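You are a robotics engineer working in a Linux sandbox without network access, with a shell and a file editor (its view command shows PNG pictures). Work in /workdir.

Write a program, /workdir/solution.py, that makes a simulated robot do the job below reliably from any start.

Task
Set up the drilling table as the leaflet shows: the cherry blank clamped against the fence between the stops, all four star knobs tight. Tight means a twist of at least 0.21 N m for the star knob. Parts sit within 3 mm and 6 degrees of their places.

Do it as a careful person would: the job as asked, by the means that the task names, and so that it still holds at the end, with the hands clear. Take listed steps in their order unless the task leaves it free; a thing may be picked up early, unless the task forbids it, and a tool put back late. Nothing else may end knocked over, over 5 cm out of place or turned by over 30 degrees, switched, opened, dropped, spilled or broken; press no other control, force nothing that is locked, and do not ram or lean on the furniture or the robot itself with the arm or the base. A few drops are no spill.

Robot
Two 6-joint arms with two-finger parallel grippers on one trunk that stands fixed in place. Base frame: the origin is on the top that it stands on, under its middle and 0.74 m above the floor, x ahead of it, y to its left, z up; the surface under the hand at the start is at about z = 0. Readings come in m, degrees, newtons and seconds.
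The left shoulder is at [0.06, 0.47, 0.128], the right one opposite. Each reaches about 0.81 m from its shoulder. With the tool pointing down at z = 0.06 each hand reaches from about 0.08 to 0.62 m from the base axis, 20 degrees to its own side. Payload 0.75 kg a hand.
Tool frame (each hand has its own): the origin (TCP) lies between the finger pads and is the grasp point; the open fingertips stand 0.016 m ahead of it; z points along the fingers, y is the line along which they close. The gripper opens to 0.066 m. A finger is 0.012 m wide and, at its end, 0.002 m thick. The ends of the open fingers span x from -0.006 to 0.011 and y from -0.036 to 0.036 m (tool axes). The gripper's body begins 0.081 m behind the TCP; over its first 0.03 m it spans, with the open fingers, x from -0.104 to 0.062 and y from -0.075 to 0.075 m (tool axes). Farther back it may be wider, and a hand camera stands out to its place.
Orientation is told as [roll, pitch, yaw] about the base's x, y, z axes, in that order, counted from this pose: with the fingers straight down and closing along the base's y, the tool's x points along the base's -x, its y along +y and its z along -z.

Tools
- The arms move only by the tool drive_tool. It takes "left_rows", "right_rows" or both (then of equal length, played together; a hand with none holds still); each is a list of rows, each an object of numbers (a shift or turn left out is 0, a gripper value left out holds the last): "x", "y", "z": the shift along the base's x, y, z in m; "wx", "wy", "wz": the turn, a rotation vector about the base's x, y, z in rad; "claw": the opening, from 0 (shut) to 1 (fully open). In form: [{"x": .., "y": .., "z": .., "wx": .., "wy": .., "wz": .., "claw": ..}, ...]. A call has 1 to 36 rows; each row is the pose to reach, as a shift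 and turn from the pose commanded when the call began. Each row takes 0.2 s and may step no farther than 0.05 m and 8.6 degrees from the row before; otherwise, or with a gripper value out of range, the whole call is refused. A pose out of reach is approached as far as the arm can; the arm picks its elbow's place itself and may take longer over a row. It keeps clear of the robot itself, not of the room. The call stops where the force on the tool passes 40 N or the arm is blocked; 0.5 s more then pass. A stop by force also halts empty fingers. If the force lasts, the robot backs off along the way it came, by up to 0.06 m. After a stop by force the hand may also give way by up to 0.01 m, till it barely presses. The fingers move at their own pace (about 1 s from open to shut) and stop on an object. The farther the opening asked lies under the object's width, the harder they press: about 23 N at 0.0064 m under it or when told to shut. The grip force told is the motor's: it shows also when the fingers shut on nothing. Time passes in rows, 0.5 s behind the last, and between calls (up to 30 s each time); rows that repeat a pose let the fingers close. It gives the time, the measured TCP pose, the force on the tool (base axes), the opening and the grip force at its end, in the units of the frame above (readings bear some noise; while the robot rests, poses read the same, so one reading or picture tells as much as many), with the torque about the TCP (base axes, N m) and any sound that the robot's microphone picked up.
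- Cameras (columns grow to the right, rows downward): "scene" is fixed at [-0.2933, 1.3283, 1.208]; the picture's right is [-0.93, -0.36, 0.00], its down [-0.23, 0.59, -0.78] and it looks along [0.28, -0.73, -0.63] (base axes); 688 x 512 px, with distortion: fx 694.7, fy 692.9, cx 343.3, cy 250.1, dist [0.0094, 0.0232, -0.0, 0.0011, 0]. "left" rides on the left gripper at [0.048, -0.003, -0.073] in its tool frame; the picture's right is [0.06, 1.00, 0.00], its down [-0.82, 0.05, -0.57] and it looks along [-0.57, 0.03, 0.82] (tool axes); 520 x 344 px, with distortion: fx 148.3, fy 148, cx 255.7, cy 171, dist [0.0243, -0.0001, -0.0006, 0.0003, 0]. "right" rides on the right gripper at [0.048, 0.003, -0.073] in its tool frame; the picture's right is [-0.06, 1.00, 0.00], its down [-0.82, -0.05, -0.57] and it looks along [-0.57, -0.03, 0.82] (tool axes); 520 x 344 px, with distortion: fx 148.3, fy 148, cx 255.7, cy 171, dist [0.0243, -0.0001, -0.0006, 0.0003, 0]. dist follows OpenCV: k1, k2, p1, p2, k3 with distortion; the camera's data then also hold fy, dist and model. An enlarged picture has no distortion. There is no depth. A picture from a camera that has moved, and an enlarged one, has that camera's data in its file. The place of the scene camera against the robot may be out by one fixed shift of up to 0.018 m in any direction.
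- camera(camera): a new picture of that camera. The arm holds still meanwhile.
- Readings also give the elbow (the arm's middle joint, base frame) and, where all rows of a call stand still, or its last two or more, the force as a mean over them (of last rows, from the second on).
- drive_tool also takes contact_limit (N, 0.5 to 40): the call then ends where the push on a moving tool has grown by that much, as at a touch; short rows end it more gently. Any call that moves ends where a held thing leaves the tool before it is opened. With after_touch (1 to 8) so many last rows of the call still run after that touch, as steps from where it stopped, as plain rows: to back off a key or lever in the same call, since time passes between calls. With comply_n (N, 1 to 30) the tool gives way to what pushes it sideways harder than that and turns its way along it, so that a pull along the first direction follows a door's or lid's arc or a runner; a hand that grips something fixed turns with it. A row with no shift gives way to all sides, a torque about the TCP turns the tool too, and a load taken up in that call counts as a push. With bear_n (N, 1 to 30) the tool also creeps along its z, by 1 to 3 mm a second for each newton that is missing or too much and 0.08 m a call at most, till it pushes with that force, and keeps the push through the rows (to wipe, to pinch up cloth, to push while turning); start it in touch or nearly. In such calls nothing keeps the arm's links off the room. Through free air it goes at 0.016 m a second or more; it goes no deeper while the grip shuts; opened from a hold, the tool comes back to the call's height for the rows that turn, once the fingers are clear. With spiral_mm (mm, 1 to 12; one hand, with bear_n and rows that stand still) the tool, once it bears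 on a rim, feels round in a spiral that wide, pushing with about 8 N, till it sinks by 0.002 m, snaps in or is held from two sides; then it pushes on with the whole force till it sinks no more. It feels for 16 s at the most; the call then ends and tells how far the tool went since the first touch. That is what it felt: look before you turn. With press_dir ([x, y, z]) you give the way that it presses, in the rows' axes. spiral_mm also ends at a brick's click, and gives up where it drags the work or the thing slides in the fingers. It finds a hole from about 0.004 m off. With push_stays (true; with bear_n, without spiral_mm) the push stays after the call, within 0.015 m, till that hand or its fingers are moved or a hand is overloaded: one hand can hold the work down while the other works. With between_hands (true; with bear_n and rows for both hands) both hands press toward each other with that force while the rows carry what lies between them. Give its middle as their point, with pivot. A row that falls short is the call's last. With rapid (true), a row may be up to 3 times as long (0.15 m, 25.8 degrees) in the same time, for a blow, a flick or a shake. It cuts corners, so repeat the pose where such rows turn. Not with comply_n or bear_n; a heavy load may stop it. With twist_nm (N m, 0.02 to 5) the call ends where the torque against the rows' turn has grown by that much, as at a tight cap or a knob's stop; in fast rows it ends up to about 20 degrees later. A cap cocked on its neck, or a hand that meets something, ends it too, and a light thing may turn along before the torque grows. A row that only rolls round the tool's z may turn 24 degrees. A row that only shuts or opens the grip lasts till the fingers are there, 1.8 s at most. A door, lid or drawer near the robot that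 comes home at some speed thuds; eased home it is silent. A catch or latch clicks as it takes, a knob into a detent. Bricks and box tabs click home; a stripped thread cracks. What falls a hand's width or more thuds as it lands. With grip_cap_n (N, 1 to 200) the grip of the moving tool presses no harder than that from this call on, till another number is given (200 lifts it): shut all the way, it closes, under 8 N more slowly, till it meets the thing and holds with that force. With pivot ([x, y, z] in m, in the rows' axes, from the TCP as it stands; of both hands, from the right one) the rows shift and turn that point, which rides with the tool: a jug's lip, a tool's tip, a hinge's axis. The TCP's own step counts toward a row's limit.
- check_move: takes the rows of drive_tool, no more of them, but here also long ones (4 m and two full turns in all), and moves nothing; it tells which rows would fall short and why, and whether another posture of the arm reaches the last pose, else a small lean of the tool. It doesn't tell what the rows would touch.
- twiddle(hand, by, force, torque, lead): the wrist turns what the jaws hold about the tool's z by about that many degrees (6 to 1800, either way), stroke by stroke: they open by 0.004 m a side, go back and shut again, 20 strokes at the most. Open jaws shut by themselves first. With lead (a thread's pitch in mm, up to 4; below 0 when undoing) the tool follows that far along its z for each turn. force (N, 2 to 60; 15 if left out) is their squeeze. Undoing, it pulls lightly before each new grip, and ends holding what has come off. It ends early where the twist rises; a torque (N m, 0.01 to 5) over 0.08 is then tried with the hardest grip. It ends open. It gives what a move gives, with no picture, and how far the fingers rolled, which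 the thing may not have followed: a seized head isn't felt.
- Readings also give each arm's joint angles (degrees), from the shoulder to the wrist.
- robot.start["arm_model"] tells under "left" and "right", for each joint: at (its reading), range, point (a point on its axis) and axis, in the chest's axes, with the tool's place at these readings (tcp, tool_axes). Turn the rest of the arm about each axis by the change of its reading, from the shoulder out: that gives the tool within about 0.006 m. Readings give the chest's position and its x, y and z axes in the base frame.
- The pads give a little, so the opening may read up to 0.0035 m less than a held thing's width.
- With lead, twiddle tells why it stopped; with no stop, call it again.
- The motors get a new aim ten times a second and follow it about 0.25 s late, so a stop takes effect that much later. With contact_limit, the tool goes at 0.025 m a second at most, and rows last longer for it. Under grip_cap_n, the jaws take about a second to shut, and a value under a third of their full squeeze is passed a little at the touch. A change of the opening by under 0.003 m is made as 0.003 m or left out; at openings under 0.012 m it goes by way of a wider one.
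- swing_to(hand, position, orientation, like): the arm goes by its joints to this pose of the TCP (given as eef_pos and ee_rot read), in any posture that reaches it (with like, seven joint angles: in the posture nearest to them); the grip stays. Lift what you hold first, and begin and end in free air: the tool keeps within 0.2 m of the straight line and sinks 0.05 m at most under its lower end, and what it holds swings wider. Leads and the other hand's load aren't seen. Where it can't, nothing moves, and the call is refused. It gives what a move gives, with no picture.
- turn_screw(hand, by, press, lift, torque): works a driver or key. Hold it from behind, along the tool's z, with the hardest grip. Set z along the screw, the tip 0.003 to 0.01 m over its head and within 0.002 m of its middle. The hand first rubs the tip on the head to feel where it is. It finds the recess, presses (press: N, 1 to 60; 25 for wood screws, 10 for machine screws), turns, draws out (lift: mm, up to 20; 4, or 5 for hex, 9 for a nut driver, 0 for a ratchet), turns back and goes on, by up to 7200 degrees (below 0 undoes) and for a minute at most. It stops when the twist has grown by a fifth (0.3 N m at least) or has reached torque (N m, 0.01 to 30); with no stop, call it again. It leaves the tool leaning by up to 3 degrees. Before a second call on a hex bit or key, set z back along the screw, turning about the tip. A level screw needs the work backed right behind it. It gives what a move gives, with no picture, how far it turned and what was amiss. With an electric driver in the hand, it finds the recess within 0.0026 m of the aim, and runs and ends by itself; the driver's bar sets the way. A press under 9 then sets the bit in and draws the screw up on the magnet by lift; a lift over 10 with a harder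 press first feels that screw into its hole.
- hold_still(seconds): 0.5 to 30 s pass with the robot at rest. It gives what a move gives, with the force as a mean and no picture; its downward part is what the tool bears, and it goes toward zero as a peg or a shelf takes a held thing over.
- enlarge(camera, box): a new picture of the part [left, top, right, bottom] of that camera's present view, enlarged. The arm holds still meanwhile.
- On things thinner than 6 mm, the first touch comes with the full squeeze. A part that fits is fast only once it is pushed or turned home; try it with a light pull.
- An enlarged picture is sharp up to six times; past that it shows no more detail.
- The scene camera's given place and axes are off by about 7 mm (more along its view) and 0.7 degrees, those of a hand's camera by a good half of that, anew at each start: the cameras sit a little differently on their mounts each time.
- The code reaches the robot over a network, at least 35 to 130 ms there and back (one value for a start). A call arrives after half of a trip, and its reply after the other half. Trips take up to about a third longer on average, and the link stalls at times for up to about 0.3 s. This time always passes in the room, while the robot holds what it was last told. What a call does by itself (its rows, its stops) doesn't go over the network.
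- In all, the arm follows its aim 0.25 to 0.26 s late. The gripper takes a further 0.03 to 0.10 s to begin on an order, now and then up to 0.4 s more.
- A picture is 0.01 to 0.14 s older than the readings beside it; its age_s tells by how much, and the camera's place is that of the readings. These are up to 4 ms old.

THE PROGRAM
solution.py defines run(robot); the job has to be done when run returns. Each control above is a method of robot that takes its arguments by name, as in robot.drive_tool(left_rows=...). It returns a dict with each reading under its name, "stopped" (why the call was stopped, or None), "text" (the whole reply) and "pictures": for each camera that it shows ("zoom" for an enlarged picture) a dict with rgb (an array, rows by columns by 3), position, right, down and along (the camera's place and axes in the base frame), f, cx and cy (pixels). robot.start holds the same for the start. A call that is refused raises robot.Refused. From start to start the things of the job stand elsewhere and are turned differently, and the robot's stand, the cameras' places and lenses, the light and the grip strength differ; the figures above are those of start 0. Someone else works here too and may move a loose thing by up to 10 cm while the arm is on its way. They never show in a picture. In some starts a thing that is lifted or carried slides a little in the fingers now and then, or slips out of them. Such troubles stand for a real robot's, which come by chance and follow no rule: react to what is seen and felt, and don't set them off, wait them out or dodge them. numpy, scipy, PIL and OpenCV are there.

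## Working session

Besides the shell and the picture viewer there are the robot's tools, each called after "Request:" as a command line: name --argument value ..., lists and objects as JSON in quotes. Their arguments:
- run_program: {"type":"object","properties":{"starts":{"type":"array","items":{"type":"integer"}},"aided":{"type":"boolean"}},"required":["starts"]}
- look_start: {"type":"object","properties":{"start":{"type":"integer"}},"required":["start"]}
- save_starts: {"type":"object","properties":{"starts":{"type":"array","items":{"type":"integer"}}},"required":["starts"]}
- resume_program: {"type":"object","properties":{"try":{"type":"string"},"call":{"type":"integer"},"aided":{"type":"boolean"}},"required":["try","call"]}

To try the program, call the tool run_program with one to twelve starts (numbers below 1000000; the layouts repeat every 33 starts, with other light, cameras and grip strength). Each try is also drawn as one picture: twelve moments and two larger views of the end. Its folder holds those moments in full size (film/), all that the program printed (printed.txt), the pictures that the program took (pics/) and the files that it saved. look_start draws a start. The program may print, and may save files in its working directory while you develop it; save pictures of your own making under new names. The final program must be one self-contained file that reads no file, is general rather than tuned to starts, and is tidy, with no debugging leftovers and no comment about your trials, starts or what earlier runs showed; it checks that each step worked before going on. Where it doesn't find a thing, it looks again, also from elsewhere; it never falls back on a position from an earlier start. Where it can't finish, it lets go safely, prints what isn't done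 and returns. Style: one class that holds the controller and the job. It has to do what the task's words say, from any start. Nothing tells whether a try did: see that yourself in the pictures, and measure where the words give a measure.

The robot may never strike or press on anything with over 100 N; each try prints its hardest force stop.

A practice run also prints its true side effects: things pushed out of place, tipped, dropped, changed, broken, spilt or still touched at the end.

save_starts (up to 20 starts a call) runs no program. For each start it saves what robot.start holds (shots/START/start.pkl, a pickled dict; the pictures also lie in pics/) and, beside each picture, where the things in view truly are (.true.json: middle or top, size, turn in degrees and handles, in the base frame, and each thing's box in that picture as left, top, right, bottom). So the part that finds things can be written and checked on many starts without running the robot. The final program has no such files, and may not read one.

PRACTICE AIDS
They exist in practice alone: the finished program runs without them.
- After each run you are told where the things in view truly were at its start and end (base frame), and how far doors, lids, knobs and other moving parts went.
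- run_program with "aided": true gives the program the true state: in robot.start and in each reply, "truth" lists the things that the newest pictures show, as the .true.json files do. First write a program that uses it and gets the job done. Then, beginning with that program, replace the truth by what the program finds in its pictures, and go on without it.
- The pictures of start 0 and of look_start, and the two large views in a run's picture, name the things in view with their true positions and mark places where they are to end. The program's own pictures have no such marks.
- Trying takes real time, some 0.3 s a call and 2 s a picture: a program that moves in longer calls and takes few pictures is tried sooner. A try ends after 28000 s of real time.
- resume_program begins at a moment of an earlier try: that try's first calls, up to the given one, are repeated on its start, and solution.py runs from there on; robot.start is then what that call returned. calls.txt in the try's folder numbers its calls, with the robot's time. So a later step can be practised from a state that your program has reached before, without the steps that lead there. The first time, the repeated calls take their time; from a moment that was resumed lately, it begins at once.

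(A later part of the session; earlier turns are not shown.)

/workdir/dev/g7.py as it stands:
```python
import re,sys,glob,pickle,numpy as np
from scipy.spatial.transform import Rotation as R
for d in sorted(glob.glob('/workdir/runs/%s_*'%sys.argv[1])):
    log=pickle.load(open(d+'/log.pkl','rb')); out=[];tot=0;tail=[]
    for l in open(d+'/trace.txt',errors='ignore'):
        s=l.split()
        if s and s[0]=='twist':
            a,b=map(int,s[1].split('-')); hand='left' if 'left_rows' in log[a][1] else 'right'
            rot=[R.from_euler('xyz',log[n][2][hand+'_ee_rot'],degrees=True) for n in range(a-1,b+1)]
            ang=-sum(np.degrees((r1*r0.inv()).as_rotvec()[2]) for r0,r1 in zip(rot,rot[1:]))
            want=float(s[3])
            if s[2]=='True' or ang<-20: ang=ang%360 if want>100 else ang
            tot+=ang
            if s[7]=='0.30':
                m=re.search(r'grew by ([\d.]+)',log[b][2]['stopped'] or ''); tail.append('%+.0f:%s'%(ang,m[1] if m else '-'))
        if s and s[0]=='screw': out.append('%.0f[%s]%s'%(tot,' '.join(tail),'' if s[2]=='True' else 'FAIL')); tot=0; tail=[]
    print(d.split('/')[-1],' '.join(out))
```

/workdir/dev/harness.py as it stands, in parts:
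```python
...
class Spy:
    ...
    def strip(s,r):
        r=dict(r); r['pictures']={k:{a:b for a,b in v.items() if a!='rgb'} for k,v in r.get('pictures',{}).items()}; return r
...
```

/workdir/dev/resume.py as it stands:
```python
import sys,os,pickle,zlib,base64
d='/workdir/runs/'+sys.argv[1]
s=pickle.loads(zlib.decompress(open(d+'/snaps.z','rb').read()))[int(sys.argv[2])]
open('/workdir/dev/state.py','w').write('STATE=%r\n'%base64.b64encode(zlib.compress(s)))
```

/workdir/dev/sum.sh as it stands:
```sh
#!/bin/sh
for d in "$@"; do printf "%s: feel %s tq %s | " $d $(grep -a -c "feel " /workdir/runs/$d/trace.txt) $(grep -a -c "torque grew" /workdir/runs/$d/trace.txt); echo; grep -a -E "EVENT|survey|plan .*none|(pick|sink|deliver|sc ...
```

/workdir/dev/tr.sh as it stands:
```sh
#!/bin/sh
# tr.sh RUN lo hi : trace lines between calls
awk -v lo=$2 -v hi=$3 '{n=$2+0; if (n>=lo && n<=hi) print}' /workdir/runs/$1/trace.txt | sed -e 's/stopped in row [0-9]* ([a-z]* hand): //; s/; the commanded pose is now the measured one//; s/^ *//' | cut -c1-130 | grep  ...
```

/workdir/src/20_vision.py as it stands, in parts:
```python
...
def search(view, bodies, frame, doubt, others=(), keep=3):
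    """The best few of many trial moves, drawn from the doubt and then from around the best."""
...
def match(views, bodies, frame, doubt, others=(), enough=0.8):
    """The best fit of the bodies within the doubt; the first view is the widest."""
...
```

```bash
cd /workdir; sh dev/tr.sh 046_start201 986 1135 '^ *m |follow|claw' | cut -c1-150 | head -75; echo; sh dev/tr.sh 046_start205 495 512 'follow|claw' | cut -c1-150
```

```text
allows 987-987 True 235.2 -365.1 58.1 67.8 123.9 -26.1
plan 987-987 star knob cost 11.9 right at [235.0, -365.0, 23.0] slant 42 via None
travel 988-989 True r z58.1 err -0.6 -0.2 3.4 0.0 0.0 -0.1 F [-2, -5, 1]
examine 990-991 True star knob 0.64 -146.4 -426.7 0.9 -0.6 0.1 -146.1
check_grip 996-997 True -146.1 -427.0 35.6 -0.4 -0.7 -86.2
pick 988-997 True
travel 998-999 True r z109.5 err 0.1 -0.7 -2.0 0.1 0.2 0.3 F [1, 2, 0]
check_grip 1000-1001 True -44.8 69.8 85.3 0.2 0.3 30.2
check_grip 1003-1004 True -44.7 70.1 83.6 0.3 0.0 30.0
approach 998-1006 ..
lower 1007-1009 False level 0.0 miss 0.1 0.5 6.2 0.5 -0.1 0.1
feel 1010-1010 None
lower 1011-1012 False level 0.0 miss 1.8 1.4 6.6 0.5 -0.5 0.0
check_grip 1013-1014 True -43.3 71.3 78.5 0.2 -0.5 30.0
lower 1017-1019 False level 0.0 miss 0.6 2.4 6.3 0.7 -0.3 0.3
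feel 1020-1020 None
lower 1021-1022 False level 0.0 miss 1.1 1.2 6.4 0.5 -0.2 -0.1
check_grip 1023-1024 True -44.3 71.7 78.4 0.3 -0.4 29.7
lower 1027-1029 False level 0.0 miss 1.2 1.3 6.2 0.4 -0.1 -0.0
feel 1030-1030 None
lower 1031-1032 False level 0.0 miss 0.8 1.9 6.6 0.6 -0.4 -0.1
check_grip 1033-1034 True -44.0 70.9 78.4 0.5 -0.5 30.1
lower 1037-1040 False level 0.0 miss -1.0 1.0 6.2 0.3 -0.2 0.1
feel 1041-1041 None
lower 1042-1043 False level 0.0 miss 0.4 0.3 6.2 0.3 -0.1 -0.0
check_grip 1044-1045 True -44.0 71.2 78.5 0.2 -0.2 29.8
lower 1048-1051 False level 0.0 miss -0.2 1.9 6.7 0.5 -0.1 0.1
feel 1052-1052 None
lower 1053-1054 False level 0.0 miss 1.2 2.6 6.5 0.7 -0.5 0.2
check_grip 1055-1056 True -45.4 72.2 78.5 0.6 -0.6 30.5
lower 1059-1062 False level 0.0 miss -1.2 1.5 6.7 0.3 -0.3 0.2
feel 1063-1063 None
lower 1064-1065 False level 0.0 miss 0.0 0.9 6.7 0.5 -0.2 -0.2
check_grip 1066-1067 True -43.6 70.4 78.5 0.4 -0.4 29.7
lower 1070-1073 False level 0.0 miss 0.2 0.4 6.5 0.3 -0.3 -0.1
feel 1074-1074 None
lower 1075-1076 False level 0.0 miss 0.6 0.8 6.5 0.3 -0.2 -0.1
check_grip 1077-1078 True -44.6 72.0 78.5 0.2 -0.4 29.7
sink 1007-1081 False
travel 1082-1083 True r z53.5 err -1.2 -1.2 1.2 0.0 0.3 -0.1 F [0, 2, -2]
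lower 1084-1090 True level 0.0 miss -0.3 -0.1 -0.5 0.1 0.0 0.0
let_go 1091-1093 None
put_back 1082-1093 None
examine 1094-1095 True star knob 0.63 -147.1 -426.1 0.8 -0.1 0.6 -26.4
deliver 988-1095 False
allows 1096-1096 True 240.1 -364.9 58.7 70.3 129.4 -23.2
plan 1096-1096 star knob cost 13.3 right at [240.0, -365.0, 23.0] slant 36 via None
travel 1097-1097 True r z58.7 err -0.9 -0.2 -0.4 -0.1 -0.1 -0.1 F [-2, -1, -1]
examine 1098-1099 True star knob 0.64 -147.0 -426.2 0.9 -0.0 0.6 -26.4
check_grip 1104-1105 True -145.7 -425.4 34.6 -0.1 -0.5 -85.9
pick 1097-1105 True
travel 1106-1106 True r z110.5 err 0.4 0.2 6.4 0.3 -0.1 0.1 F [-7, -16, -4]
check_grip 1107-1108 True -44.7 69.8 93.8 0.4 -0.1 30.0
check_grip 1111-1112 True -45.7 70.3 82.8 -0.0 0.1 30.1
approach 1106-1113 ..
lower 1114-1116 False level 0.0 miss 1.0 1.9 6.6 0.6 -0.4 -0.1
feel 1117-1117 None
lower 1118-1118 True level 0.0 miss -0.7 -0.5 0.7 0.1 -0.1 0.0
check_grip 1119-1120 True -45.6 69.0 72.8 0.2 -0.1 29.8
sink 1114-1120 True
let_go 1121-1122 None
examine 1123-1124 True star knob 0.75 -46.1 68.4 73.5 0.2 0.5 149.5
deliver 1097-1124 True
install 987-1124 INSTALLED star knob -46.1 68.4 73.5 0.2 0.5 149.5
choose_stroke 1125-1124 left cost 2.5 swing 120 slant 0
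park 1125-1125 None
travel 1125-1126 True l z128.0 err 0.6 1.2 -1.0 -0.0 0.2 0.1 F [-1, 2, -2]
examine 1127-1128 True star knob 0.66 -45.8 70.6 74.5 0.6 -1.8 -150.4
twist 1133-1134 True 229 by 6.0 tq 0.15 now -169.6 M [-0.2, -0.28, 0.01] op 31.9
screw 1125-1209 True

m 496 drilling table 0.70 614 -0.0 -0.1 0.0 -0.1 -0.0 0.1
m 496 stop block 0.84 299 0.0 0.0 -0.0 -0.0 -0.0 -0.0
check_grip 495-496 True 70.9 135.2 69.8 0.2 0.1 180.0
lower 497-501 True level 0.0 miss -0.2 -0.1 -0.2 -0.1 0.2 -0.0
m 503 drilling table 0.54 546 -0.3 0.1 0.5 -0.1 -0.1 -0.0
m 503 drilling table 0.54 546 -0.2 -0.1 0.7 -0.3 -0.1 -0.0
m 503 stop block 0.79 300 0.0 -0.0 0.0 -0.1 -0.1 0.0
check_grip 502-503 True 70.3 135.3 29.8 0.5 0.2 179.9
let_go 504-505 None
examine 506-507 True stop block 0.82 70.9 135.4 30.0 -0.3 0.1 179.8
allows 508-509 False 249.1 225.0 56.8 -18.1 167.0 2.6
allows 510-510 True 247.6 224.6 56.8 177.1 19.3 -18.5
plan 508-510 cherry blank cost 10.2 left at [248.0, 225.0, 20.0] slant 12 via None
travel 511-511 True l z56.8 err 0.5 0.8 -0.6 0.3 0.2 -0.0 F [2, -1, 0]
examine 512-513 True cherry blank 0.94 -90.9 268.0 0.1 0.3 -0.2 103.0
pick 511-519 True
deliver 511-535 True
install 508-535 INSTALLED cherry blank -4.2 1.8 29.8 0.0 -0.4 179.8
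```

Request:
run_program --starts '[206,210,212,213,216,220,221,222,223,226]'

```text
start 206: the program ran to its end; ended at 2604 s after 1123 calls; force stops 0; side effects: none; picture: runs/047_start206/film.png
truly, at the start (base frame, m): drilling table middle [0.395, 0.06, 0.044], turned -90.0 degrees; backer insert middle [0.515, 0.441, 0.009], turned 28.0 degrees; maple fence middle [0.241, 0.074, 0.029], turned -92.0 degrees; cherry rail blank middle [0.474, 0.293, 0.01], turned 2.0 degrees; stop block middle [0.158, 0.338, 0.029], turned 28.0 degrees; walnut riser middle [0.106, -0.169, 0.015], turned -152.0 degrees; hold-down arm middle [0.135, -0.062, 0.008], turned 146.0 degrees; stop block middle [0.377, 0.393, 0.029], turned -44.0 degrees; walnut riser middle [0.121, -0.312, 0.015], turned -11.0 degrees; hold-down arm middle [0.403, -0.257, 0.008], turned -62.0 degrees; star knob middle [0.174, -0.244, 0.011], turned -107.0 degrees; star knob middle [0.241, -0.379, 0.011], turned -67.0 degrees; star knob middle [0.378, -0.179, 0.011], turned -56.0 degrees; star knob middle [0.335, -0.391, 0.011], turned -29.0 degrees; drilling table leaflet middle [0.7, 0.005, 0.133], turned -96.0 degrees
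truly, at the end (base frame, m): drilling table middle [0.39, 0.06, 0.044], turned -89.0 degrees; backer insert middle [0.41, 0.06, 0.021], turned 1.0 degrees; maple fence middle [0.461, 0.061, 0.059], turned 91.0 degrees; cherry rail blank middle [0.414, 0.061, 0.04], turned -89.0 degrees; stop block middle [0.464, -0.075, 0.06], turned -89.0 degrees; walnut riser middle [0.346, -0.011, 0.04], turned -89.0 degrees; hold-down arm middle [0.374, -0.011, 0.057], turned -89.0 degrees; stop block middle [0.459, 0.197, 0.06], turned -89.0 degrees; walnut riser middle [0.343, 0.129, 0.04], turned 91.0 degrees; hold-down arm middle [0.371, 0.129, 0.057], turned -89.0 degrees; star knob middle [0.344, 0.129, 0.076], turned 179.0 degrees; star knob middle [0.459, 0.131, 0.085], turned -29.0 degrees; star knob middle [0.462, -0.009, 0.085], turned -90.0 degrees; star knob middle [0.347, -0.011, 0.076], turned 16.0 degrees
The drilling table is set up.
cpu 163 calls 1124

start 210: the program ran to its end; ended at 3006 s after 1325 calls; force stops 0; side effects: none; picture: runs/047_start210/film.png
truly, at the start (base frame, m): drilling table middle [0.395, 0.06, 0.044], turned -90.0 degrees; backer insert middle [0.238, 0.422, 0.009], turned 131.0 degrees; maple fence middle [0.226, 0.073, 0.029], turned -92.0 degrees; cherry rail blank middle [0.307, 0.29, 0.01], turned 0.0 degrees; stop block middle [0.413, 0.444, 0.029], turned 114.0 degrees; walnut riser middle [0.124, -0.081, 0.015], turned 102.0 degrees; hold-down arm middle [0.612, -0.288, 0.008], turned 71.0 degrees; stop block middle [0.478, 0.338, 0.029], turned 143.0 degrees; walnut riser middle [0.12, -0.197, 0.015], turned 109.0 degrees; hold-down arm middle [0.465, -0.23, 0.008], turned 84.0 degrees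; star knob middle [0.227, -0.291, 0.011], turned 180.0 degrees; star knob middle [0.242, -0.393, 0.011], turned 29.0 degrees; star knob middle [0.37, -0.234, 0.011], turned -66.0 degrees; star knob middle [0.422, -0.383, 0.011], turned -34.0 degrees; drilling table leaflet middle [0.667, -0.008, 0.133], turned -90.0 degrees
truly, at the end (base frame, m): drilling table middle [0.394, 0.061, 0.044], turned -90.0 degrees; backer insert middle [0.414, 0.061, 0.021], turned -180.0 degrees; maple fence middle [0.465, 0.061, 0.059], turned -90.0 degrees; cherry rail blank middle [0.418, 0.059, 0.04], turned -90.0 degrees; stop block middle [0.464, 0.196, 0.06], turned -90.0 degrees; walnut riser middle [0.349, -0.008, 0.04], turned 90.0 degrees; hold-down arm middle [0.376, 0.131, 0.057], turned -90.0 degrees; stop block middle [0.465, -0.075, 0.06], turned -89.0 degrees; walnut riser middle [0.349, 0.131, 0.04], turned 90.0 degrees; hold-down arm middle [0.377, -0.008, 0.057], turned -89.0 degrees; star knob middle [0.464, 0.131, 0.085], turned -165.0 degrees; star knob middle [0.35, -0.009, 0.076], turned 37.0 degrees; star knob middle [0.349, 0.131, 0.076], turned -121.0 degrees; star knob middle [0.465, -0.009, 0.085], turned -1.0 degrees
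The drilling table is set up.
cpu 310 calls 1326

start 212: the program ran to its end; ended at 2576 s after 1134 calls; force stops 0; side effects: none; picture: runs/047_start212/film.png
truly, at the start (base frame, m): drilling table middle [0.395, 0.06, 0.044], turned -90.0 degrees; backer insert middle [0.632, 0.401, 0.009], turned 144.0 degrees; maple fence middle [0.205, 0.051, 0.029], turned -88.0 degrees; cherry rail blank middle [0.358, 0.307, 0.01], turned 5.0 degrees; stop block middle [0.287, 0.472, 0.029], turned 71.0 degrees; walnut riser middle [0.125, -0.005, 0.015], turned 151.0 degrees; hold-down arm middle [0.46, -0.415, 0.008], turned -131.0 degrees; stop block middle [0.109, 0.228, 0.029], turned -36.0 degrees; walnut riser middle [0.055, -0.176, 0.015], turned -126.0 degrees; hold-down arm middle [0.462, -0.279, 0.008], turned -107.0 degrees; star knob middle [0.367, -0.194, 0.011], turned -61.0 degrees; star knob middle [0.129, -0.311, 0.011], turned -77.0 degrees; star knob middle [0.356, -0.28, 0.011], turned -59.0 degrees; star knob middle [0.297, -0.384, 0.011], turned -53.0 degrees; drilling table leaflet middle [0.636, 0.081, 0.133], turned -86.0 degrees
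truly, at the end (base frame, m): drilling table middle [0.392, 0.061, 0.044], turned -89.0 degrees; backer insert middle [0.412, 0.061, 0.021], turned -179.0 degrees; maple fence middle [0.463, 0.061, 0.059], turned -89.0 degrees; cherry rail blank middle [0.415, 0.06, 0.04], turned -89.0 degrees; stop block middle [0.464, -0.074, 0.06], turned -88.0 degrees; walnut riser middle [0.346, 0.131, 0.04], turned -89.0 degrees; hold-down arm middle [0.374, -0.008, 0.057], turned -90.0 degrees; stop block middle [0.461, 0.197, 0.06], turned 91.0 degrees; walnut riser middle [0.347, -0.009, 0.04], turned -90.0 degrees; hold-down arm middle [0.374, 0.13, 0.057], turned -90.0 degrees; star knob middle [0.346, 0.131, 0.076], turned -3.0 degrees; star knob middle [0.348, -0.009, 0.076], turned -107.0 degrees; star knob middle [0.461, 0.132, 0.085], turned -45.0 degrees; star knob middle [0.463, -0.008, 0.085], turned -62.0 degrees
The drilling table is set up.
cpu 155 calls 1135

start 213: the program ran to its end; ended at 2534 s after 1125 calls; force stops 0; side effects: none; picture: runs/047_start213/film.png
truly, at the start (base frame, m): drilling table middle [0.395, 0.06, 0.044], turned -90.0 degrees; backer insert middle [0.451, 0.405, 0.009], turned -173.0 degrees; maple fence middle [0.236, 0.052, 0.029], turned -90.0 degrees; cherry rail blank middle [0.441, 0.305, 0.01], turned 9.0 degrees; stop block middle [0.352, 0.425, 0.029], turned -80.0 degrees; walnut riser middle [0.153, -0.098, 0.015], turned 147.0 degrees; hold-down arm middle [0.405, -0.221, 0.008], turned 165.0 degrees; stop block middle [0.244, 0.377, 0.029], turned -109.0 degrees; walnut riser middle [0.39, -0.33, 0.015], turned -175.0 degrees; hold-down arm middle [0.508, -0.206, 0.008], turned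 -121.0 degrees; star knob middle [0.18, -0.248, 0.011], turned -96.0 degrees; star knob middle [0.208, -0.371, 0.011], turned -97.0 degrees; star knob middle [0.303, -0.249, 0.011], turned -83.0 degrees; star knob middle [0.28, -0.352, 0.011], turned -36.0 degrees; drilling table leaflet middle [0.673, 0.025, 0.133], turned -92.0 degrees
truly, at the end (base frame, m): drilling table middle [0.391, 0.059, 0.044], turned -90.0 degrees; backer insert middle [0.412, 0.059, 0.021], turned 0.0 degrees; maple fence middle [0.461, 0.06, 0.059], turned -90.0 degrees; cherry rail blank middle [0.413, 0.06, 0.04], turned -90.0 degrees; stop block middle [0.46, 0.196, 0.06], turned -90.0 degrees; walnut riser middle [0.346, 0.128, 0.04], turned 90.0 degrees; hold-down arm middle [0.373, 0.128, 0.057], turned -90.0 degrees; stop block middle [0.462, -0.075, 0.06], turned 91.0 degrees; walnut riser middle [0.347, -0.012, 0.04], turned -90.0 degrees; hold-down arm middle [0.373, -0.011, 0.057], turned -90.0 degrees; star knob middle [0.461, 0.129, 0.085], turned -90.0 degrees; star knob middle [0.347, -0.011, 0.076], turned -106.0 degrees; star knob middle [0.462, -0.011, 0.085], turned -118.0 degrees; star knob middle [0.346, 0.129, 0.076], turned 59.0 degrees
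The drilling table is set up.
cpu 152 calls 1126

start 216: the program ran to its end; ended at 2561 s after 1112 calls; force stops 0; side effects: none; picture: runs/047_start216/film.png
truly, at the start (base frame, m): drilling table middle [0.395, 0.06, 0.044], turned -90.0 degrees; backer insert middle [0.33, 0.448, 0.009], turned -146.0 degrees; maple fence middle [0.22, 0.04, 0.029], turned -88.0 degrees; cherry rail blank middle [0.384, 0.313, 0.01], turned 9.0 degrees; stop block middle [0.063, 0.147, 0.029], turned -161.0 degrees; walnut riser middle [0.152, -0.096, 0.015], turned -35.0 degrees; hold-down arm middle [0.077, -0.151, 0.008], turned -11.0 degrees; stop block middle [0.607, 0.466, 0.029], turned 53.0 degrees; walnut riser middle [0.433, -0.297, 0.015], turned -70.0 degrees; hold-down arm middle [0.054, -0.243, 0.008], turned -87.0 degrees; star knob middle [0.156, -0.227, 0.011], turned 159.0 degrees; star knob middle [0.249, -0.407, 0.011], turned 1.0 degrees; star knob middle [0.247, -0.256, 0.011], turned -87.0 degrees; star knob middle [0.313, -0.346, 0.011], turned -29.0 degrees; drilling table leaflet middle [0.623, 0.067, 0.133], turned -90.0 degrees
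truly, at the end (base frame, m): drilling table middle [0.392, 0.061, 0.044], turned -90.0 degrees; backer insert middle [0.412, 0.061, 0.021], turned -180.0 degrees; maple fence middle [0.462, 0.061, 0.059], turned -90.0 degrees; cherry rail blank middle [0.414, 0.06, 0.04], turned -90.0 degrees; stop block middle [0.462, -0.074, 0.06], turned 92.0 degrees; walnut riser middle [0.347, -0.009, 0.04], turned -90.0 degrees; hold-down arm middle [0.374, 0.13, 0.057], turned -90.0 degrees; stop block middle [0.462, 0.197, 0.06], turned 90.0 degrees; walnut riser middle [0.346, 0.13, 0.04], turned -90.0 degrees; hold-down arm middle [0.374, -0.009, 0.057], turned -90.0 degrees; star knob middle [0.462, 0.131, 0.085], turned 92.0 degrees; star knob middle [0.347, 0.131, 0.076], turned -107.0 degrees; star knob middle [0.348, -0.009, 0.076], turned -120.0 degrees; star knob middle [0.463, -0.009, 0.085], turned -16.0 degrees
The drilling table is set up.
cpu 158 calls 1113

start 220: the program ran to its end; ended at 2705 s after 1191 calls; force stops 0; side effects: none; picture: runs/047_start220/film.png
truly, at the start (base frame, m): drilling table middle [0.395, 0.06, 0.044], turned -90.0 degrees; backer insert middle [0.22, 0.378, 0.009], turned 175.0 degrees; maple fence middle [0.227, 0.052, 0.029], turned -87.0 degrees; cherry rail blank middle [0.424, 0.323, 0.01], turned -10.0 degrees; stop block middle [0.075, 0.256, 0.029], turned 86.0 degrees; walnut riser middle [0.537, -0.221, 0.015], turned 61.0 degrees; hold-down arm middle [0.428, -0.325, 0.008], turned 172.0 degrees; stop block middle [0.327, 0.46, 0.029], turned 101.0 degrees; walnut riser middle [0.1, -0.319, 0.015], turned 105.0 degrees; hold-down arm middle [0.14, -0.104, 0.008], turned 168.0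 degrees; star knob middle [0.156, -0.247, 0.011], turned -103.0 degrees; star knob middle [0.246, -0.272, 0.011], turned -85.0 degrees; star knob middle [0.311, -0.26, 0.011], turned 104.0 degrees; star knob middle [0.308, -0.355, 0.011], turned -20.0 degrees; drilling table leaflet middle [0.68, 0.129, 0.133], turned -95.0 degrees
truly, at the end (base frame, m): drilling table middle [0.392, 0.058, 0.044], turned -90.0 degrees; backer insert middle [0.412, 0.058, 0.021], turned 0.0 degrees; maple fence middle [0.461, 0.058, 0.059], turned -90.0 degrees; cherry rail blank middle [0.413, 0.057, 0.04], turned -90.0 degrees; stop block middle [0.462, 0.193, 0.06], turned 90.0 degrees; walnut riser middle [0.346, -0.012, 0.04], turned 90.0 degrees; hold-down arm middle [0.375, 0.128, 0.057], turned -90.0 degrees; stop block middle [0.46, -0.078, 0.06], turned -89.0 degrees; walnut riser middle [0.347, 0.129, 0.04], turned 90.0 degrees; hold-down arm middle [0.374, -0.012, 0.057], turned -90.0 degrees; star knob middle [0.346, -0.012, 0.076], turned -106.0 degrees; star knob middle [0.461, -0.012, 0.085], turned -145.0 degrees; star knob middle [0.347, 0.128, 0.076], turned 118.0 degrees; star knob middle [0.462, 0.128, 0.085], turned 9.0 degrees
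The drilling table is set up.
cpu 204 calls 1192

start 221: the program ran to its end; ended at 2965 s after 1248 calls; force stops 0; side effects: none; picture: runs/047_start221/film.png
truly, at the start (base frame, m): drilling table middle [0.395, 0.06, 0.044], turned -90.0 degrees; backer insert middle [0.365, 0.451, 0.009], turned -109.0 degrees; maple fence middle [0.228, 0.065, 0.029], turned -87.0 degrees; cherry rail blank middle [0.456, 0.309, 0.01], turned 14.0 degrees; stop block middle [0.281, 0.345, 0.029], turned 23.0 degrees; walnut riser middle [0.118, 0.153, 0.015], turned 112.0 degrees; hold-down arm middle [0.43, -0.313, 0.008], turned -12.0 degrees; stop block middle [0.242, 0.487, 0.029], turned -55.0 degrees; walnut riser middle [0.426, -0.156, 0.015], turned 156.0 degrees; hold-down arm middle [0.505, -0.251, 0.008], turned -176.0 degrees; star knob middle [0.133, -0.203, 0.011], turned -93.0 degrees; star knob middle [0.201, -0.283, 0.011], turned -101.0 degrees; star knob middle [0.368, -0.234, 0.011], turned -97.0 degrees; star knob middle [0.312, -0.321, 0.011], turned -21.0 degrees; drilling table leaflet middle [0.645, -0.022, 0.133], turned -90.0 degrees
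truly, at the end (base frame, m): drilling table middle [0.388, 0.063, 0.044], turned -88.0 degrees; backer insert middle [0.408, 0.063, 0.021], turned -88.0 degrees; maple fence middle [0.458, 0.064, 0.059], turned -88.0 degrees; cherry rail blank middle [0.411, 0.062, 0.04], turned -88.0 degrees; stop block middle [0.462, -0.072, 0.06], turned 92.0 degrees; walnut riser middle [0.341, 0.132, 0.04], turned 92.0 degrees; hold-down arm middle [0.371, -0.008, 0.057], turned -89.0 degrees; stop block middle [0.454, 0.2, 0.06], turned -88.0 degrees; walnut riser middle [0.344, -0.009, 0.04], turned 92.0 degrees; hold-down arm middle [0.368, 0.132, 0.057], turned -88.0 degrees; star knob middle [0.456, 0.135, 0.085], turned -58.0 degrees; star knob middle [0.345, -0.009, 0.076], turned -135.0 degrees; star knob middle [0.341, 0.131, 0.076], turned -99.0 degrees; star knob middle [0.46, -0.005, 0.085], turned -14.0 degrees
The drilling table is set up.
cpu 260 calls 1249

start 222: the program ran to its end; ended at 2534 s after 1157 calls; force stops 0; side effects: none; picture: runs/047_start222/film.png
truly, at the start (base frame, m): drilling table middle [0.395, 0.06, 0.044], turned -90.0 degrees; backer insert middle [0.454, 0.486, 0.009], turned 52.0 degrees; maple fence middle [0.239, 0.059, 0.029], turned -89.0 degrees; cherry rail blank middle [0.355, 0.343, 0.01], turned -7.0 degrees; stop block middle [0.108, 0.272, 0.029], turned -78.0 degrees; walnut riser middle [0.431, -0.27, 0.015], turned 71.0 degrees; hold-down arm middle [0.426, -0.192, 0.008], turned -104.0 degrees; stop block middle [0.26, 0.469, 0.029], turned -58.0 degrees; walnut riser middle [0.133, -0.063, 0.015], turned 29.0 degrees; hold-down arm middle [0.14, -0.177, 0.008], turned -99.0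 degrees; star knob middle [0.144, -0.293, 0.011], turned -95.0 degrees; star knob middle [0.235, -0.336, 0.011], turned 124.0 degrees; star knob middle [0.318, -0.251, 0.011], turned -50.0 degrees; star knob middle [0.23, -0.269, 0.011], turned -37.0 degrees; drilling table leaflet middle [0.64, -0.026, 0.133], turned -89.0 degrees
truly, at the end (base frame, m): drilling table middle [0.386, 0.061, 0.044], turned -89.0 degrees; backer insert middle [0.406, 0.061, 0.021], turned 1.0 degrees; maple fence middle [0.456, 0.062, 0.059], turned -89.0 degrees; cherry rail blank middle [0.408, 0.062, 0.04], turned -89.0 degrees; stop block middle [0.454, 0.198, 0.06], turned 91.0 degrees; walnut riser middle [0.341, -0.01, 0.04], turned 91.0 degrees; hold-down arm middle [0.367, 0.13, 0.057], turned -89.0 degrees; stop block middle [0.457, -0.073, 0.06], turned 91.0 degrees; walnut riser middle [0.34, 0.13, 0.04], turned 91.0 degrees; hold-down arm middle [0.369, -0.009, 0.057], turned -89.0 degrees; star knob middle [0.34, 0.13, 0.076], turned 102.0 degrees; star knob middle [0.342, -0.01, 0.076], turned 111.0 degrees; star knob middle [0.457, -0.008, 0.085], turned -77.0 degrees; star knob middle [0.455, 0.132, 0.085], turned -110.0 degrees
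The drilling table is set up.
cpu 158 calls 1158

start 223: the program ran to its end; ended at 2523 s after 1114 calls; force stops 0; side effects: none; picture: runs/047_start223/film.png
truly, at the start (base frame, m): drilling table middle [0.395, 0.06, 0.044], turned -90.0 degrees; backer insert middle [0.504, 0.378, 0.009], turned -113.0 degrees; maple fence middle [0.209, -0.016, 0.029], turned 79.0 degrees; cherry rail blank middle [0.384, 0.282, 0.01], turned 0.0 degrees; stop block middle [0.052, 0.131, 0.029], turned -138.0 degrees; walnut riser middle [0.437, -0.338, 0.015], turned 162.0 degrees; hold-down arm middle [0.443, -0.257, 0.008], turned -125.0 degrees; stop block middle [0.311, 0.503, 0.029], turned 38.0 degrees; walnut riser middle [0.416, -0.165, 0.015], turned 147.0 degrees; hold-down arm middle [0.159, -0.348, 0.008], turned 171.0 degrees; star knob middle [0.172, -0.249, 0.011], turned -129.0 degrees; star knob middle [0.234, -0.373, 0.011], turned 99.0 degrees; star knob middle [0.262, -0.239, 0.011], turned -149.0 degrees; star knob middle [0.356, -0.282, 0.011], turned -58.0 degrees; drilling table leaflet middle [0.664, -0.028, 0.133], turned -100.0 degrees
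truly, at the end (base frame, m): drilling table middle [0.389, 0.063, 0.044], turned -88.0 degrees; backer insert middle [0.408, 0.063, 0.021], turned -88.0 degrees; maple fence middle [0.459, 0.064, 0.059], turned 92.0 degrees; cherry rail blank middle [0.412, 0.062, 0.04], turned -88.0 degrees; stop block middle [0.463, -0.072, 0.06], turned 92.0 degrees; walnut riser middle [0.346, -0.009, 0.04], turned -88.0 degrees; hold-down arm middle [0.372, -0.009, 0.057], turned -89.0 degrees; stop block middle [0.456, 0.199, 0.06], turned 92.0 degrees; walnut riser middle [0.341, 0.132, 0.04], turned 92.0 degrees; hold-down arm middle [0.369, 0.132, 0.057], turned -88.0 degrees; star knob middle [0.457, 0.134, 0.085], turned -165.0 degrees; star knob middle [0.342, 0.131, 0.076], turned -43.0 degrees; star knob middle [0.345, -0.009, 0.076], turned -175.0 degrees; star knob middle [0.46, -0.005, 0.085], turned -81.0 degrees
The drilling table is set up.
cpu 162 calls 1115

start 226: the program ran to its end; ended at 2668 s after 1166 calls; force stops 0; side effects: none; picture: runs/047_start226/film.png
truly, at the start (base frame, m): drilling table middle [0.395, 0.06, 0.044], turned -90.0 degrees; backer insert middle [0.495, 0.456, 0.009], turned -59.0 degrees; maple fence middle [0.193, 0.069, 0.029], turned -105.0 degrees; cherry rail blank middle [0.368, 0.336, 0.01], turned 179.0 degrees; stop block middle [0.339, 0.468, 0.029], turned -144.0 degrees; walnut riser middle [0.186, -0.372, 0.015], turned -164.0 degrees; hold-down arm middle [0.425, -0.318, 0.008], turned -53.0 degrees; stop block middle [0.269, 0.429, 0.029], turned 175.0 degrees; walnut riser middle [0.049, -0.132, 0.015], turned -35.0 degrees; hold-down arm middle [0.432, -0.209, 0.008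], turned -102.0 degrees; star knob middle [0.231, -0.291, 0.011], turned -77.0 degrees; star knob middle [0.329, -0.413, 0.011], turned -31.0 degrees; star knob middle [0.294, -0.262, 0.011], turned -46.0 degrees; star knob middle [0.308, -0.337, 0.011], turned -24.0 degrees; drilling table leaflet middle [0.641, 0.153, 0.133], turned -87.0 degrees
truly, at the end (base frame, m): drilling table middle [0.392, 0.058, 0.044], turned -91.0 degrees; backer insert middle [0.412, 0.058, 0.021], turned 89.0 degrees; maple fence middle [0.462, 0.058, 0.059], turned -91.0 degrees; cherry rail blank middle [0.414, 0.058, 0.04], turned 89.0 degrees; stop block middle [0.459, -0.077, 0.06], turned 90.0 degrees; walnut riser middle [0.348, 0.129, 0.04], turned -91.0 degrees; hold-down arm middle [0.372, -0.01, 0.057], turned -91.0 degrees; stop block middle [0.463, 0.194, 0.06], turned -91.0 degrees; walnut riser middle [0.347, -0.01, 0.04], turned 89.0 degrees; hold-down arm middle [0.376, 0.128, 0.057], turned -91.0 degrees; star knob middle [0.348, 0.129, 0.076], turned 176.0 degrees; star knob middle [0.346, -0.011, 0.076], turned -32.0 degrees; star knob middle [0.463, 0.127, 0.085], turned -52.0 degrees; star knob middle [0.461, -0.013, 0.085], turned -31.0 degrees
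The drilling table is set up.
cpu 167 calls 1167
```

```bash
cd /workdir; cp -r src dev/src_047; sh dev/sum.sh $(ls runs | grep ^047_) | cut -c1-130 | grep -v -E "^  (pick|deliver|check_grip|approach|travel)" ; python3 dev/g7.py 047 | tail -10
```

```text
047_start206: feel 3 tq 9 | 
047_start210: feel 3 tq 8 | 
  EVENT 548 right the held thing left the tool None [] held stop block 230.6 60.5 175.9 -11
  put_back 549-551 None
  survey 552-594 [blank arm arm riser riser knob knob block@90 block]
  EVENT 646 right the held thing left the tool None [] held stop block 465.9 -70.5 117.4 -1
  sink 639-655 False
  put_back 656-657 None
  survey 658-701 [blank arm arm riser riser knob knob block@90 block]
047_start212: feel 5 tq 9 | 
047_start213: feel 1 tq 8 | 
047_start216: feel 2 tq 9 | 
047_start220: feel 5 tq 8 | 
  examine 547-548 False stop block 0.07 -164.9 -0.2 -0.7 0.2 0.0 -89.9
  survey 549-591 [blank arm arm riser riser knob knob block block]
047_start221: feel 3 tq 8 | 
  EVENT 529 left the held thing left the tool None [] held stop block 295.6 337.1 181.4 97
  put_back 530-532 None
  survey 533-576 [blank arm arm riser riser knob knob block@90 block@90]
  EVENT 953 left the held thing left the tool None [] held hold-down arm 231.9 -37.4 50.4 154
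047_start222: feel 3 tq 8 | 
047_start223: feel 2 tq 8 | 
047_start226: feel 3 tq 8 | 
  EVENT 620 left the held thing left the tool None [] held stop block 272.9 423.2 98.9 -13
047_start206 2195[+6:-] 2192[+22:- +7:-] 2177[+4:-] 2193[+8:-]
047_start210 2116[+3:-] 2194[+2:-] 2215[+6:-] 2193[+10:-]
047_start212 2113[+5:-] 2194[+22:- +2:-] 2155[+11:-] 2197[+12:-]
047_start213 2165[+4:-] 2179[+6:-] 2179[+6:-] 2195[+8:-]
047_start216 2200[+7:-] 2240[+22:- +6:-] 2188[+5:-] 2242[+6:-]
047_start220 2188[+16:-] 2198[+6:-] 2182[+3:-] 2193[+10:-]
047_start221 2177[+5:-] 2176[+8:-] 2209[+6:-] 2231[+4:-]
047_start222 2205[+6:-] 2257[+5:-] 2200[+8:-] 2210[+6:-]
047_start223 2228[+1:-] 2211[+5:-] 2189[+6:-] 2235[+8:-]
047_start226 2221[+11:-] 2199[+6:-] 2222[+6:-] 2197[+11:-]
```

```bash
cd /workdir; cat > dev/h6.py <<'E'
import glob,re,collections
picks=collections.Counter(); slips=collections.defaultdict(list); runs=0; withslip=0
for d in sorted(glob.glob('/workdir/runs/03[0348]_*')+glob.glob('/workdir/runs/04[167]_*')):
    name=None; n=0; k=0; runs+=1; t0=None
    for l in open(d+'/trace.txt',errors='ignore'):
        m=re.match(r'\s*plan \S+ (.*) cost',l)
        if m: name=m.group(1)
        m=re.match(r'\s*claw (\d+)-\d+ 0.0 ->',l)
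        if m and name: picks[name]+=1; k+=1; t0=int(m.group(1)); last=name; name=None
        if 'left the tool' in l:
            w=l.split(); z=re.search(r'held \D+ (\S+) (\S+) (\S+)',l[l.index('[]'):] if '[]' in l else l)
            slips[last].append('%s#%d+%d'%(d.split('start')[1],k,int(w[1])-t0)); n+=1
    withslip+=n>0
print(runs,withslip)
for k,v in picks.items(): print(k,v,len(slips[k]),' '.join(slips[k]))
E
python3 dev/h6.py
```

```text
72 21
backer insert 92 3 102#1+1 109#1+1 170#1+5
maple fence 79 1 165#2+2
star knob 327 2 102#5+4 109#6+1
stop block 238 14 40#7+4 46#8+1 89#5+1 92#8+4 110#7+1 147#7+4 170#9+1 176#7+5 176#9+1 199#7+2 210#7+4 210#9+18 221#5+5 226#8+1
cherry blank 87 5 39#9+4 54#10+1 54#11+1 126#12+4 229#8+2
walnut riser 165 1 152#10+1
hold-down arm 205 2 90#14+4 221#16+1
```

```bash
cd /workdir; cat > dev/h7.py <<'E'
import glob,re,collections
out=collections.defaultdict(list)
for d in sorted(glob.glob('/workdir/runs/03[348]_*')+glob.glob('/workdir/runs/04[167]_*')):
    L=open(d+'/trace.txt',errors='ignore').read().split('\n'); stage=0
    for i,l in enumerate(L):
        if re.match(r'\s*claw (\d+)-\d+ 0.0 ->',l): stage=0
        if l.strip().startswith('check_grip') and 'True' in l:
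            stage+=1
            m=re.match(r'\s*m \d+ (\D+) (\S+) (\d+) (.*)',L[i-1])
            if m and stage<=3:
                v=list(map(float,m.group(4).split()))
                if abs(v[2])>2.8 or abs(v[4])>6: out[m.group(1)].append('%s/%d:z%.0f,r%.0f'%(d.split('start')[1],stage,v[2],v[4]))
for k,v in out.items(): print(k,len(v),' '.join(v))
E
python3 dev/h7.py;  sh dev/tr.sh 047_start210 636 660 '^ *m .*table' | cut -c1-130
```

```text
stop block 18 90/2:z6,r-0 92/2:z4,r1 94/2:z5,r-1 109/2:z5,r-0 120/2:z7,r-2 120/2:z6,r2 134/2:z3,r0 147/2:z6,r-0 170/2:z6,r-0 199/2:z5,r-0 202/2:z4,r0 206/2:z7,r0 206/2:z7,r-1 210/2:z4,r0 210/2:z9,r-0 212/2:z5,r-0 221/2:z4,r0 226/2:z5,r0
walnut riser 15 90/2:z4,r3 91/3:z-3,r2 92/2:z4,r-0 102/1:z4,r-1 115/2:z8,r1 144/3:z-3,r2 147/2:z9,r-1 147/2:z4,r-1 165/2:z4,r4 199/2:z7,r0 201/2:z3,r-0 202/2:z4,r0 230/2:z5,r0 210/2:z4,r-0 226/2:z3,r0
backer insert 10 92/2:z12,r-0 95/1:z6,r-3 102/2:z6,r-1 104/1:z3,r-1 104/2:z-3,r1 115/2:z5,r-1 132/2:z3,r1 170/1:z4,r-1 182/2:z5,r0 226/2:z5,r0
star knob 13 92/2:z4,r2 98/2:z-3,r-2 102/1:z12,r-2 115/1:z6,r3 120/1:z-5,r-2 132/3:z2,r-24 146/1:z3,r-1 147/2:z11,r-2 152/2:z4,r-1 199/2:z3,r-1 206/2:z5,r3 212/1:z4,r-1 221/2:z4,r0
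cherry blank 8 92/2:z6,r-0 102/2:z3,r0 126/2:z3,r-0 134/2:z5,r0 170/2:z9,r-0 182/2:z9,r-0 214/2:z7,r0 206/2:z5,r0
maple fence 4 109/1:z5,r-2 112/1:z8,r-1 120/2:z5,r0 182/2:z3,r-0
m 637 stop block 0.73 305 -0.0 0.0 0.1 -0.0 0.0 0.0
check_grip 636-637 True 70.4 -135.4 77.7 0.1 0.2 0.2
follow 638-638 True r z153.1 err -0.2 -0.3 -0.0 -0.0 0.2 -0.0 F [-8, -11, -5]
follow 639-639 True r z148.6 err 0.1 0.8 1.7 0.3 -0.0 -0.1 F [2, 2, -2]
follow 640-640 True r z145.7 err 0.0 1.2 1.0 0.0 -0.0 -0.2 F [8, 9, 3]
follow 641-641 True r z142.3 err -1.1 -0.9 3.4 0.0 0.1 -0.2 F [-7, -10, -6]
lower 639-641 True level 40.0 miss -1.1 -0.9 41.6 0.0 0.1 -0.2
m 643 stop block 0.72 302 0.2 0.0 -0.3 0.0 -1.6 -0.0
check_grip 642-643 True 71.3 -137.2 71.9 0.0 -1.4 -0.0
follow 644-644 True r z135.8 err -0.2 -0.6 1.9 0.1 -0.0 0.1 F [2, 3, 0]
follow 645-645 True r z127.7 err 0.0 1.0 -0.6 0.2 -0.0 0.0 F [10, 12, 3]
EVENT 646 right the held thing left the tool None [] held stop block 465.9 -70.5 117.4 -1
follow 646-646 False r z117.1 err 0.1 0.6 0.3 0.1 -0.0 0.1 F [0, -3, -1]
lower 644-646 False level 0.0 miss 0.1 0.7 13.5 0.1 -0.0 0.1
follow 647-647 True r z115.4 err 0.6 1.2 11.8 1.2 -1.0 0.1 F [-3, -4, -2]
feel 647-647 None
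follow 648-648 True r z117.4 err 0.8 1.5 10.2 0.9 -0.7 0.0 F [-2, -2, -1]
follow 649-649 True r z117.7 err 0.9 2.3 8.6 1.0 -0.7 -0.0 F [8, 10, 2]
follow 650-650 True r z116.4 err 0.6 0.9 8.4 0.7 -0.7 -0.1 F [0, -1, -2]
follow 651-651 True r z114.8 err 0.5 0.2 6.5 0.6 -0.6 0.0 F [-5, -7, -5]
follow 652-652 True r z113.9 err 0.3 0.9 9.3 0.7 -0.6 -0.1 F [-5, -6, -5]
follow 653-653 True r z113.9 err 0.8 1.5 7.6 0.8 -0.6 -0.1 F [-5, -6, -3]
follow 654-654 True r z113.9 err 0.6 1.4 7.2 0.8 -0.6 0.0 F [-4, -5, -4]
follow 655-655 True r z113.9 err 0.3 1.0 7.6 0.7 -0.5 -0.1 F [-6, -7, -5]
lower 648-655 False level 0.0 miss 0.9 1.9 17.7 0.7 -0.5 -0.1
check_grip 656-655 False 71.9 -134.3 47.7 0.7 -0.5 0.0
sink 639-655 False
claw 656-656 39.0 -> 39.1 0.0 N
follow 657-657 True r z144.0 err 1.4 2.4 11.4 1.3 -0.9 0.2 F [2, 2, -1]
let_go 656-657 None
put_back 656-657 None
survey 658-701 ['blank', 'arm', 'arm', 'riser', 'riser', 'knob', 'knob', 'block@90', 'block']
```

```bash
cd /workdir && ls && cat mk.sh && diff -rq src dev/src_047; wc -l src/*
```

```text
__pycache__
dev
mk.sh
pics
runs
shots
solution.py
src
start0
v
#!/bin/sh
cd /workdir
if [ -n "$2" ]; then python3 dev/resume.py $2 $3; S=dev/state.py; fi
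if [ -n "$1" ]; then cat src/*.py dev/harness.py dev/trace.py $S dev/$1.py > solution.py; else cat src/*.py > solution.py; fi; python3 -m py_compile solution.py
  122 src/00_head.py
  210 src/10_models.py
  231 src/20_vision.py
  162 src/25_spot.py
  238 src/30_arm.py
  354 src/40_job.py
  325 src/50_pick.py
  235 src/60_knob.py
 1877 total
```

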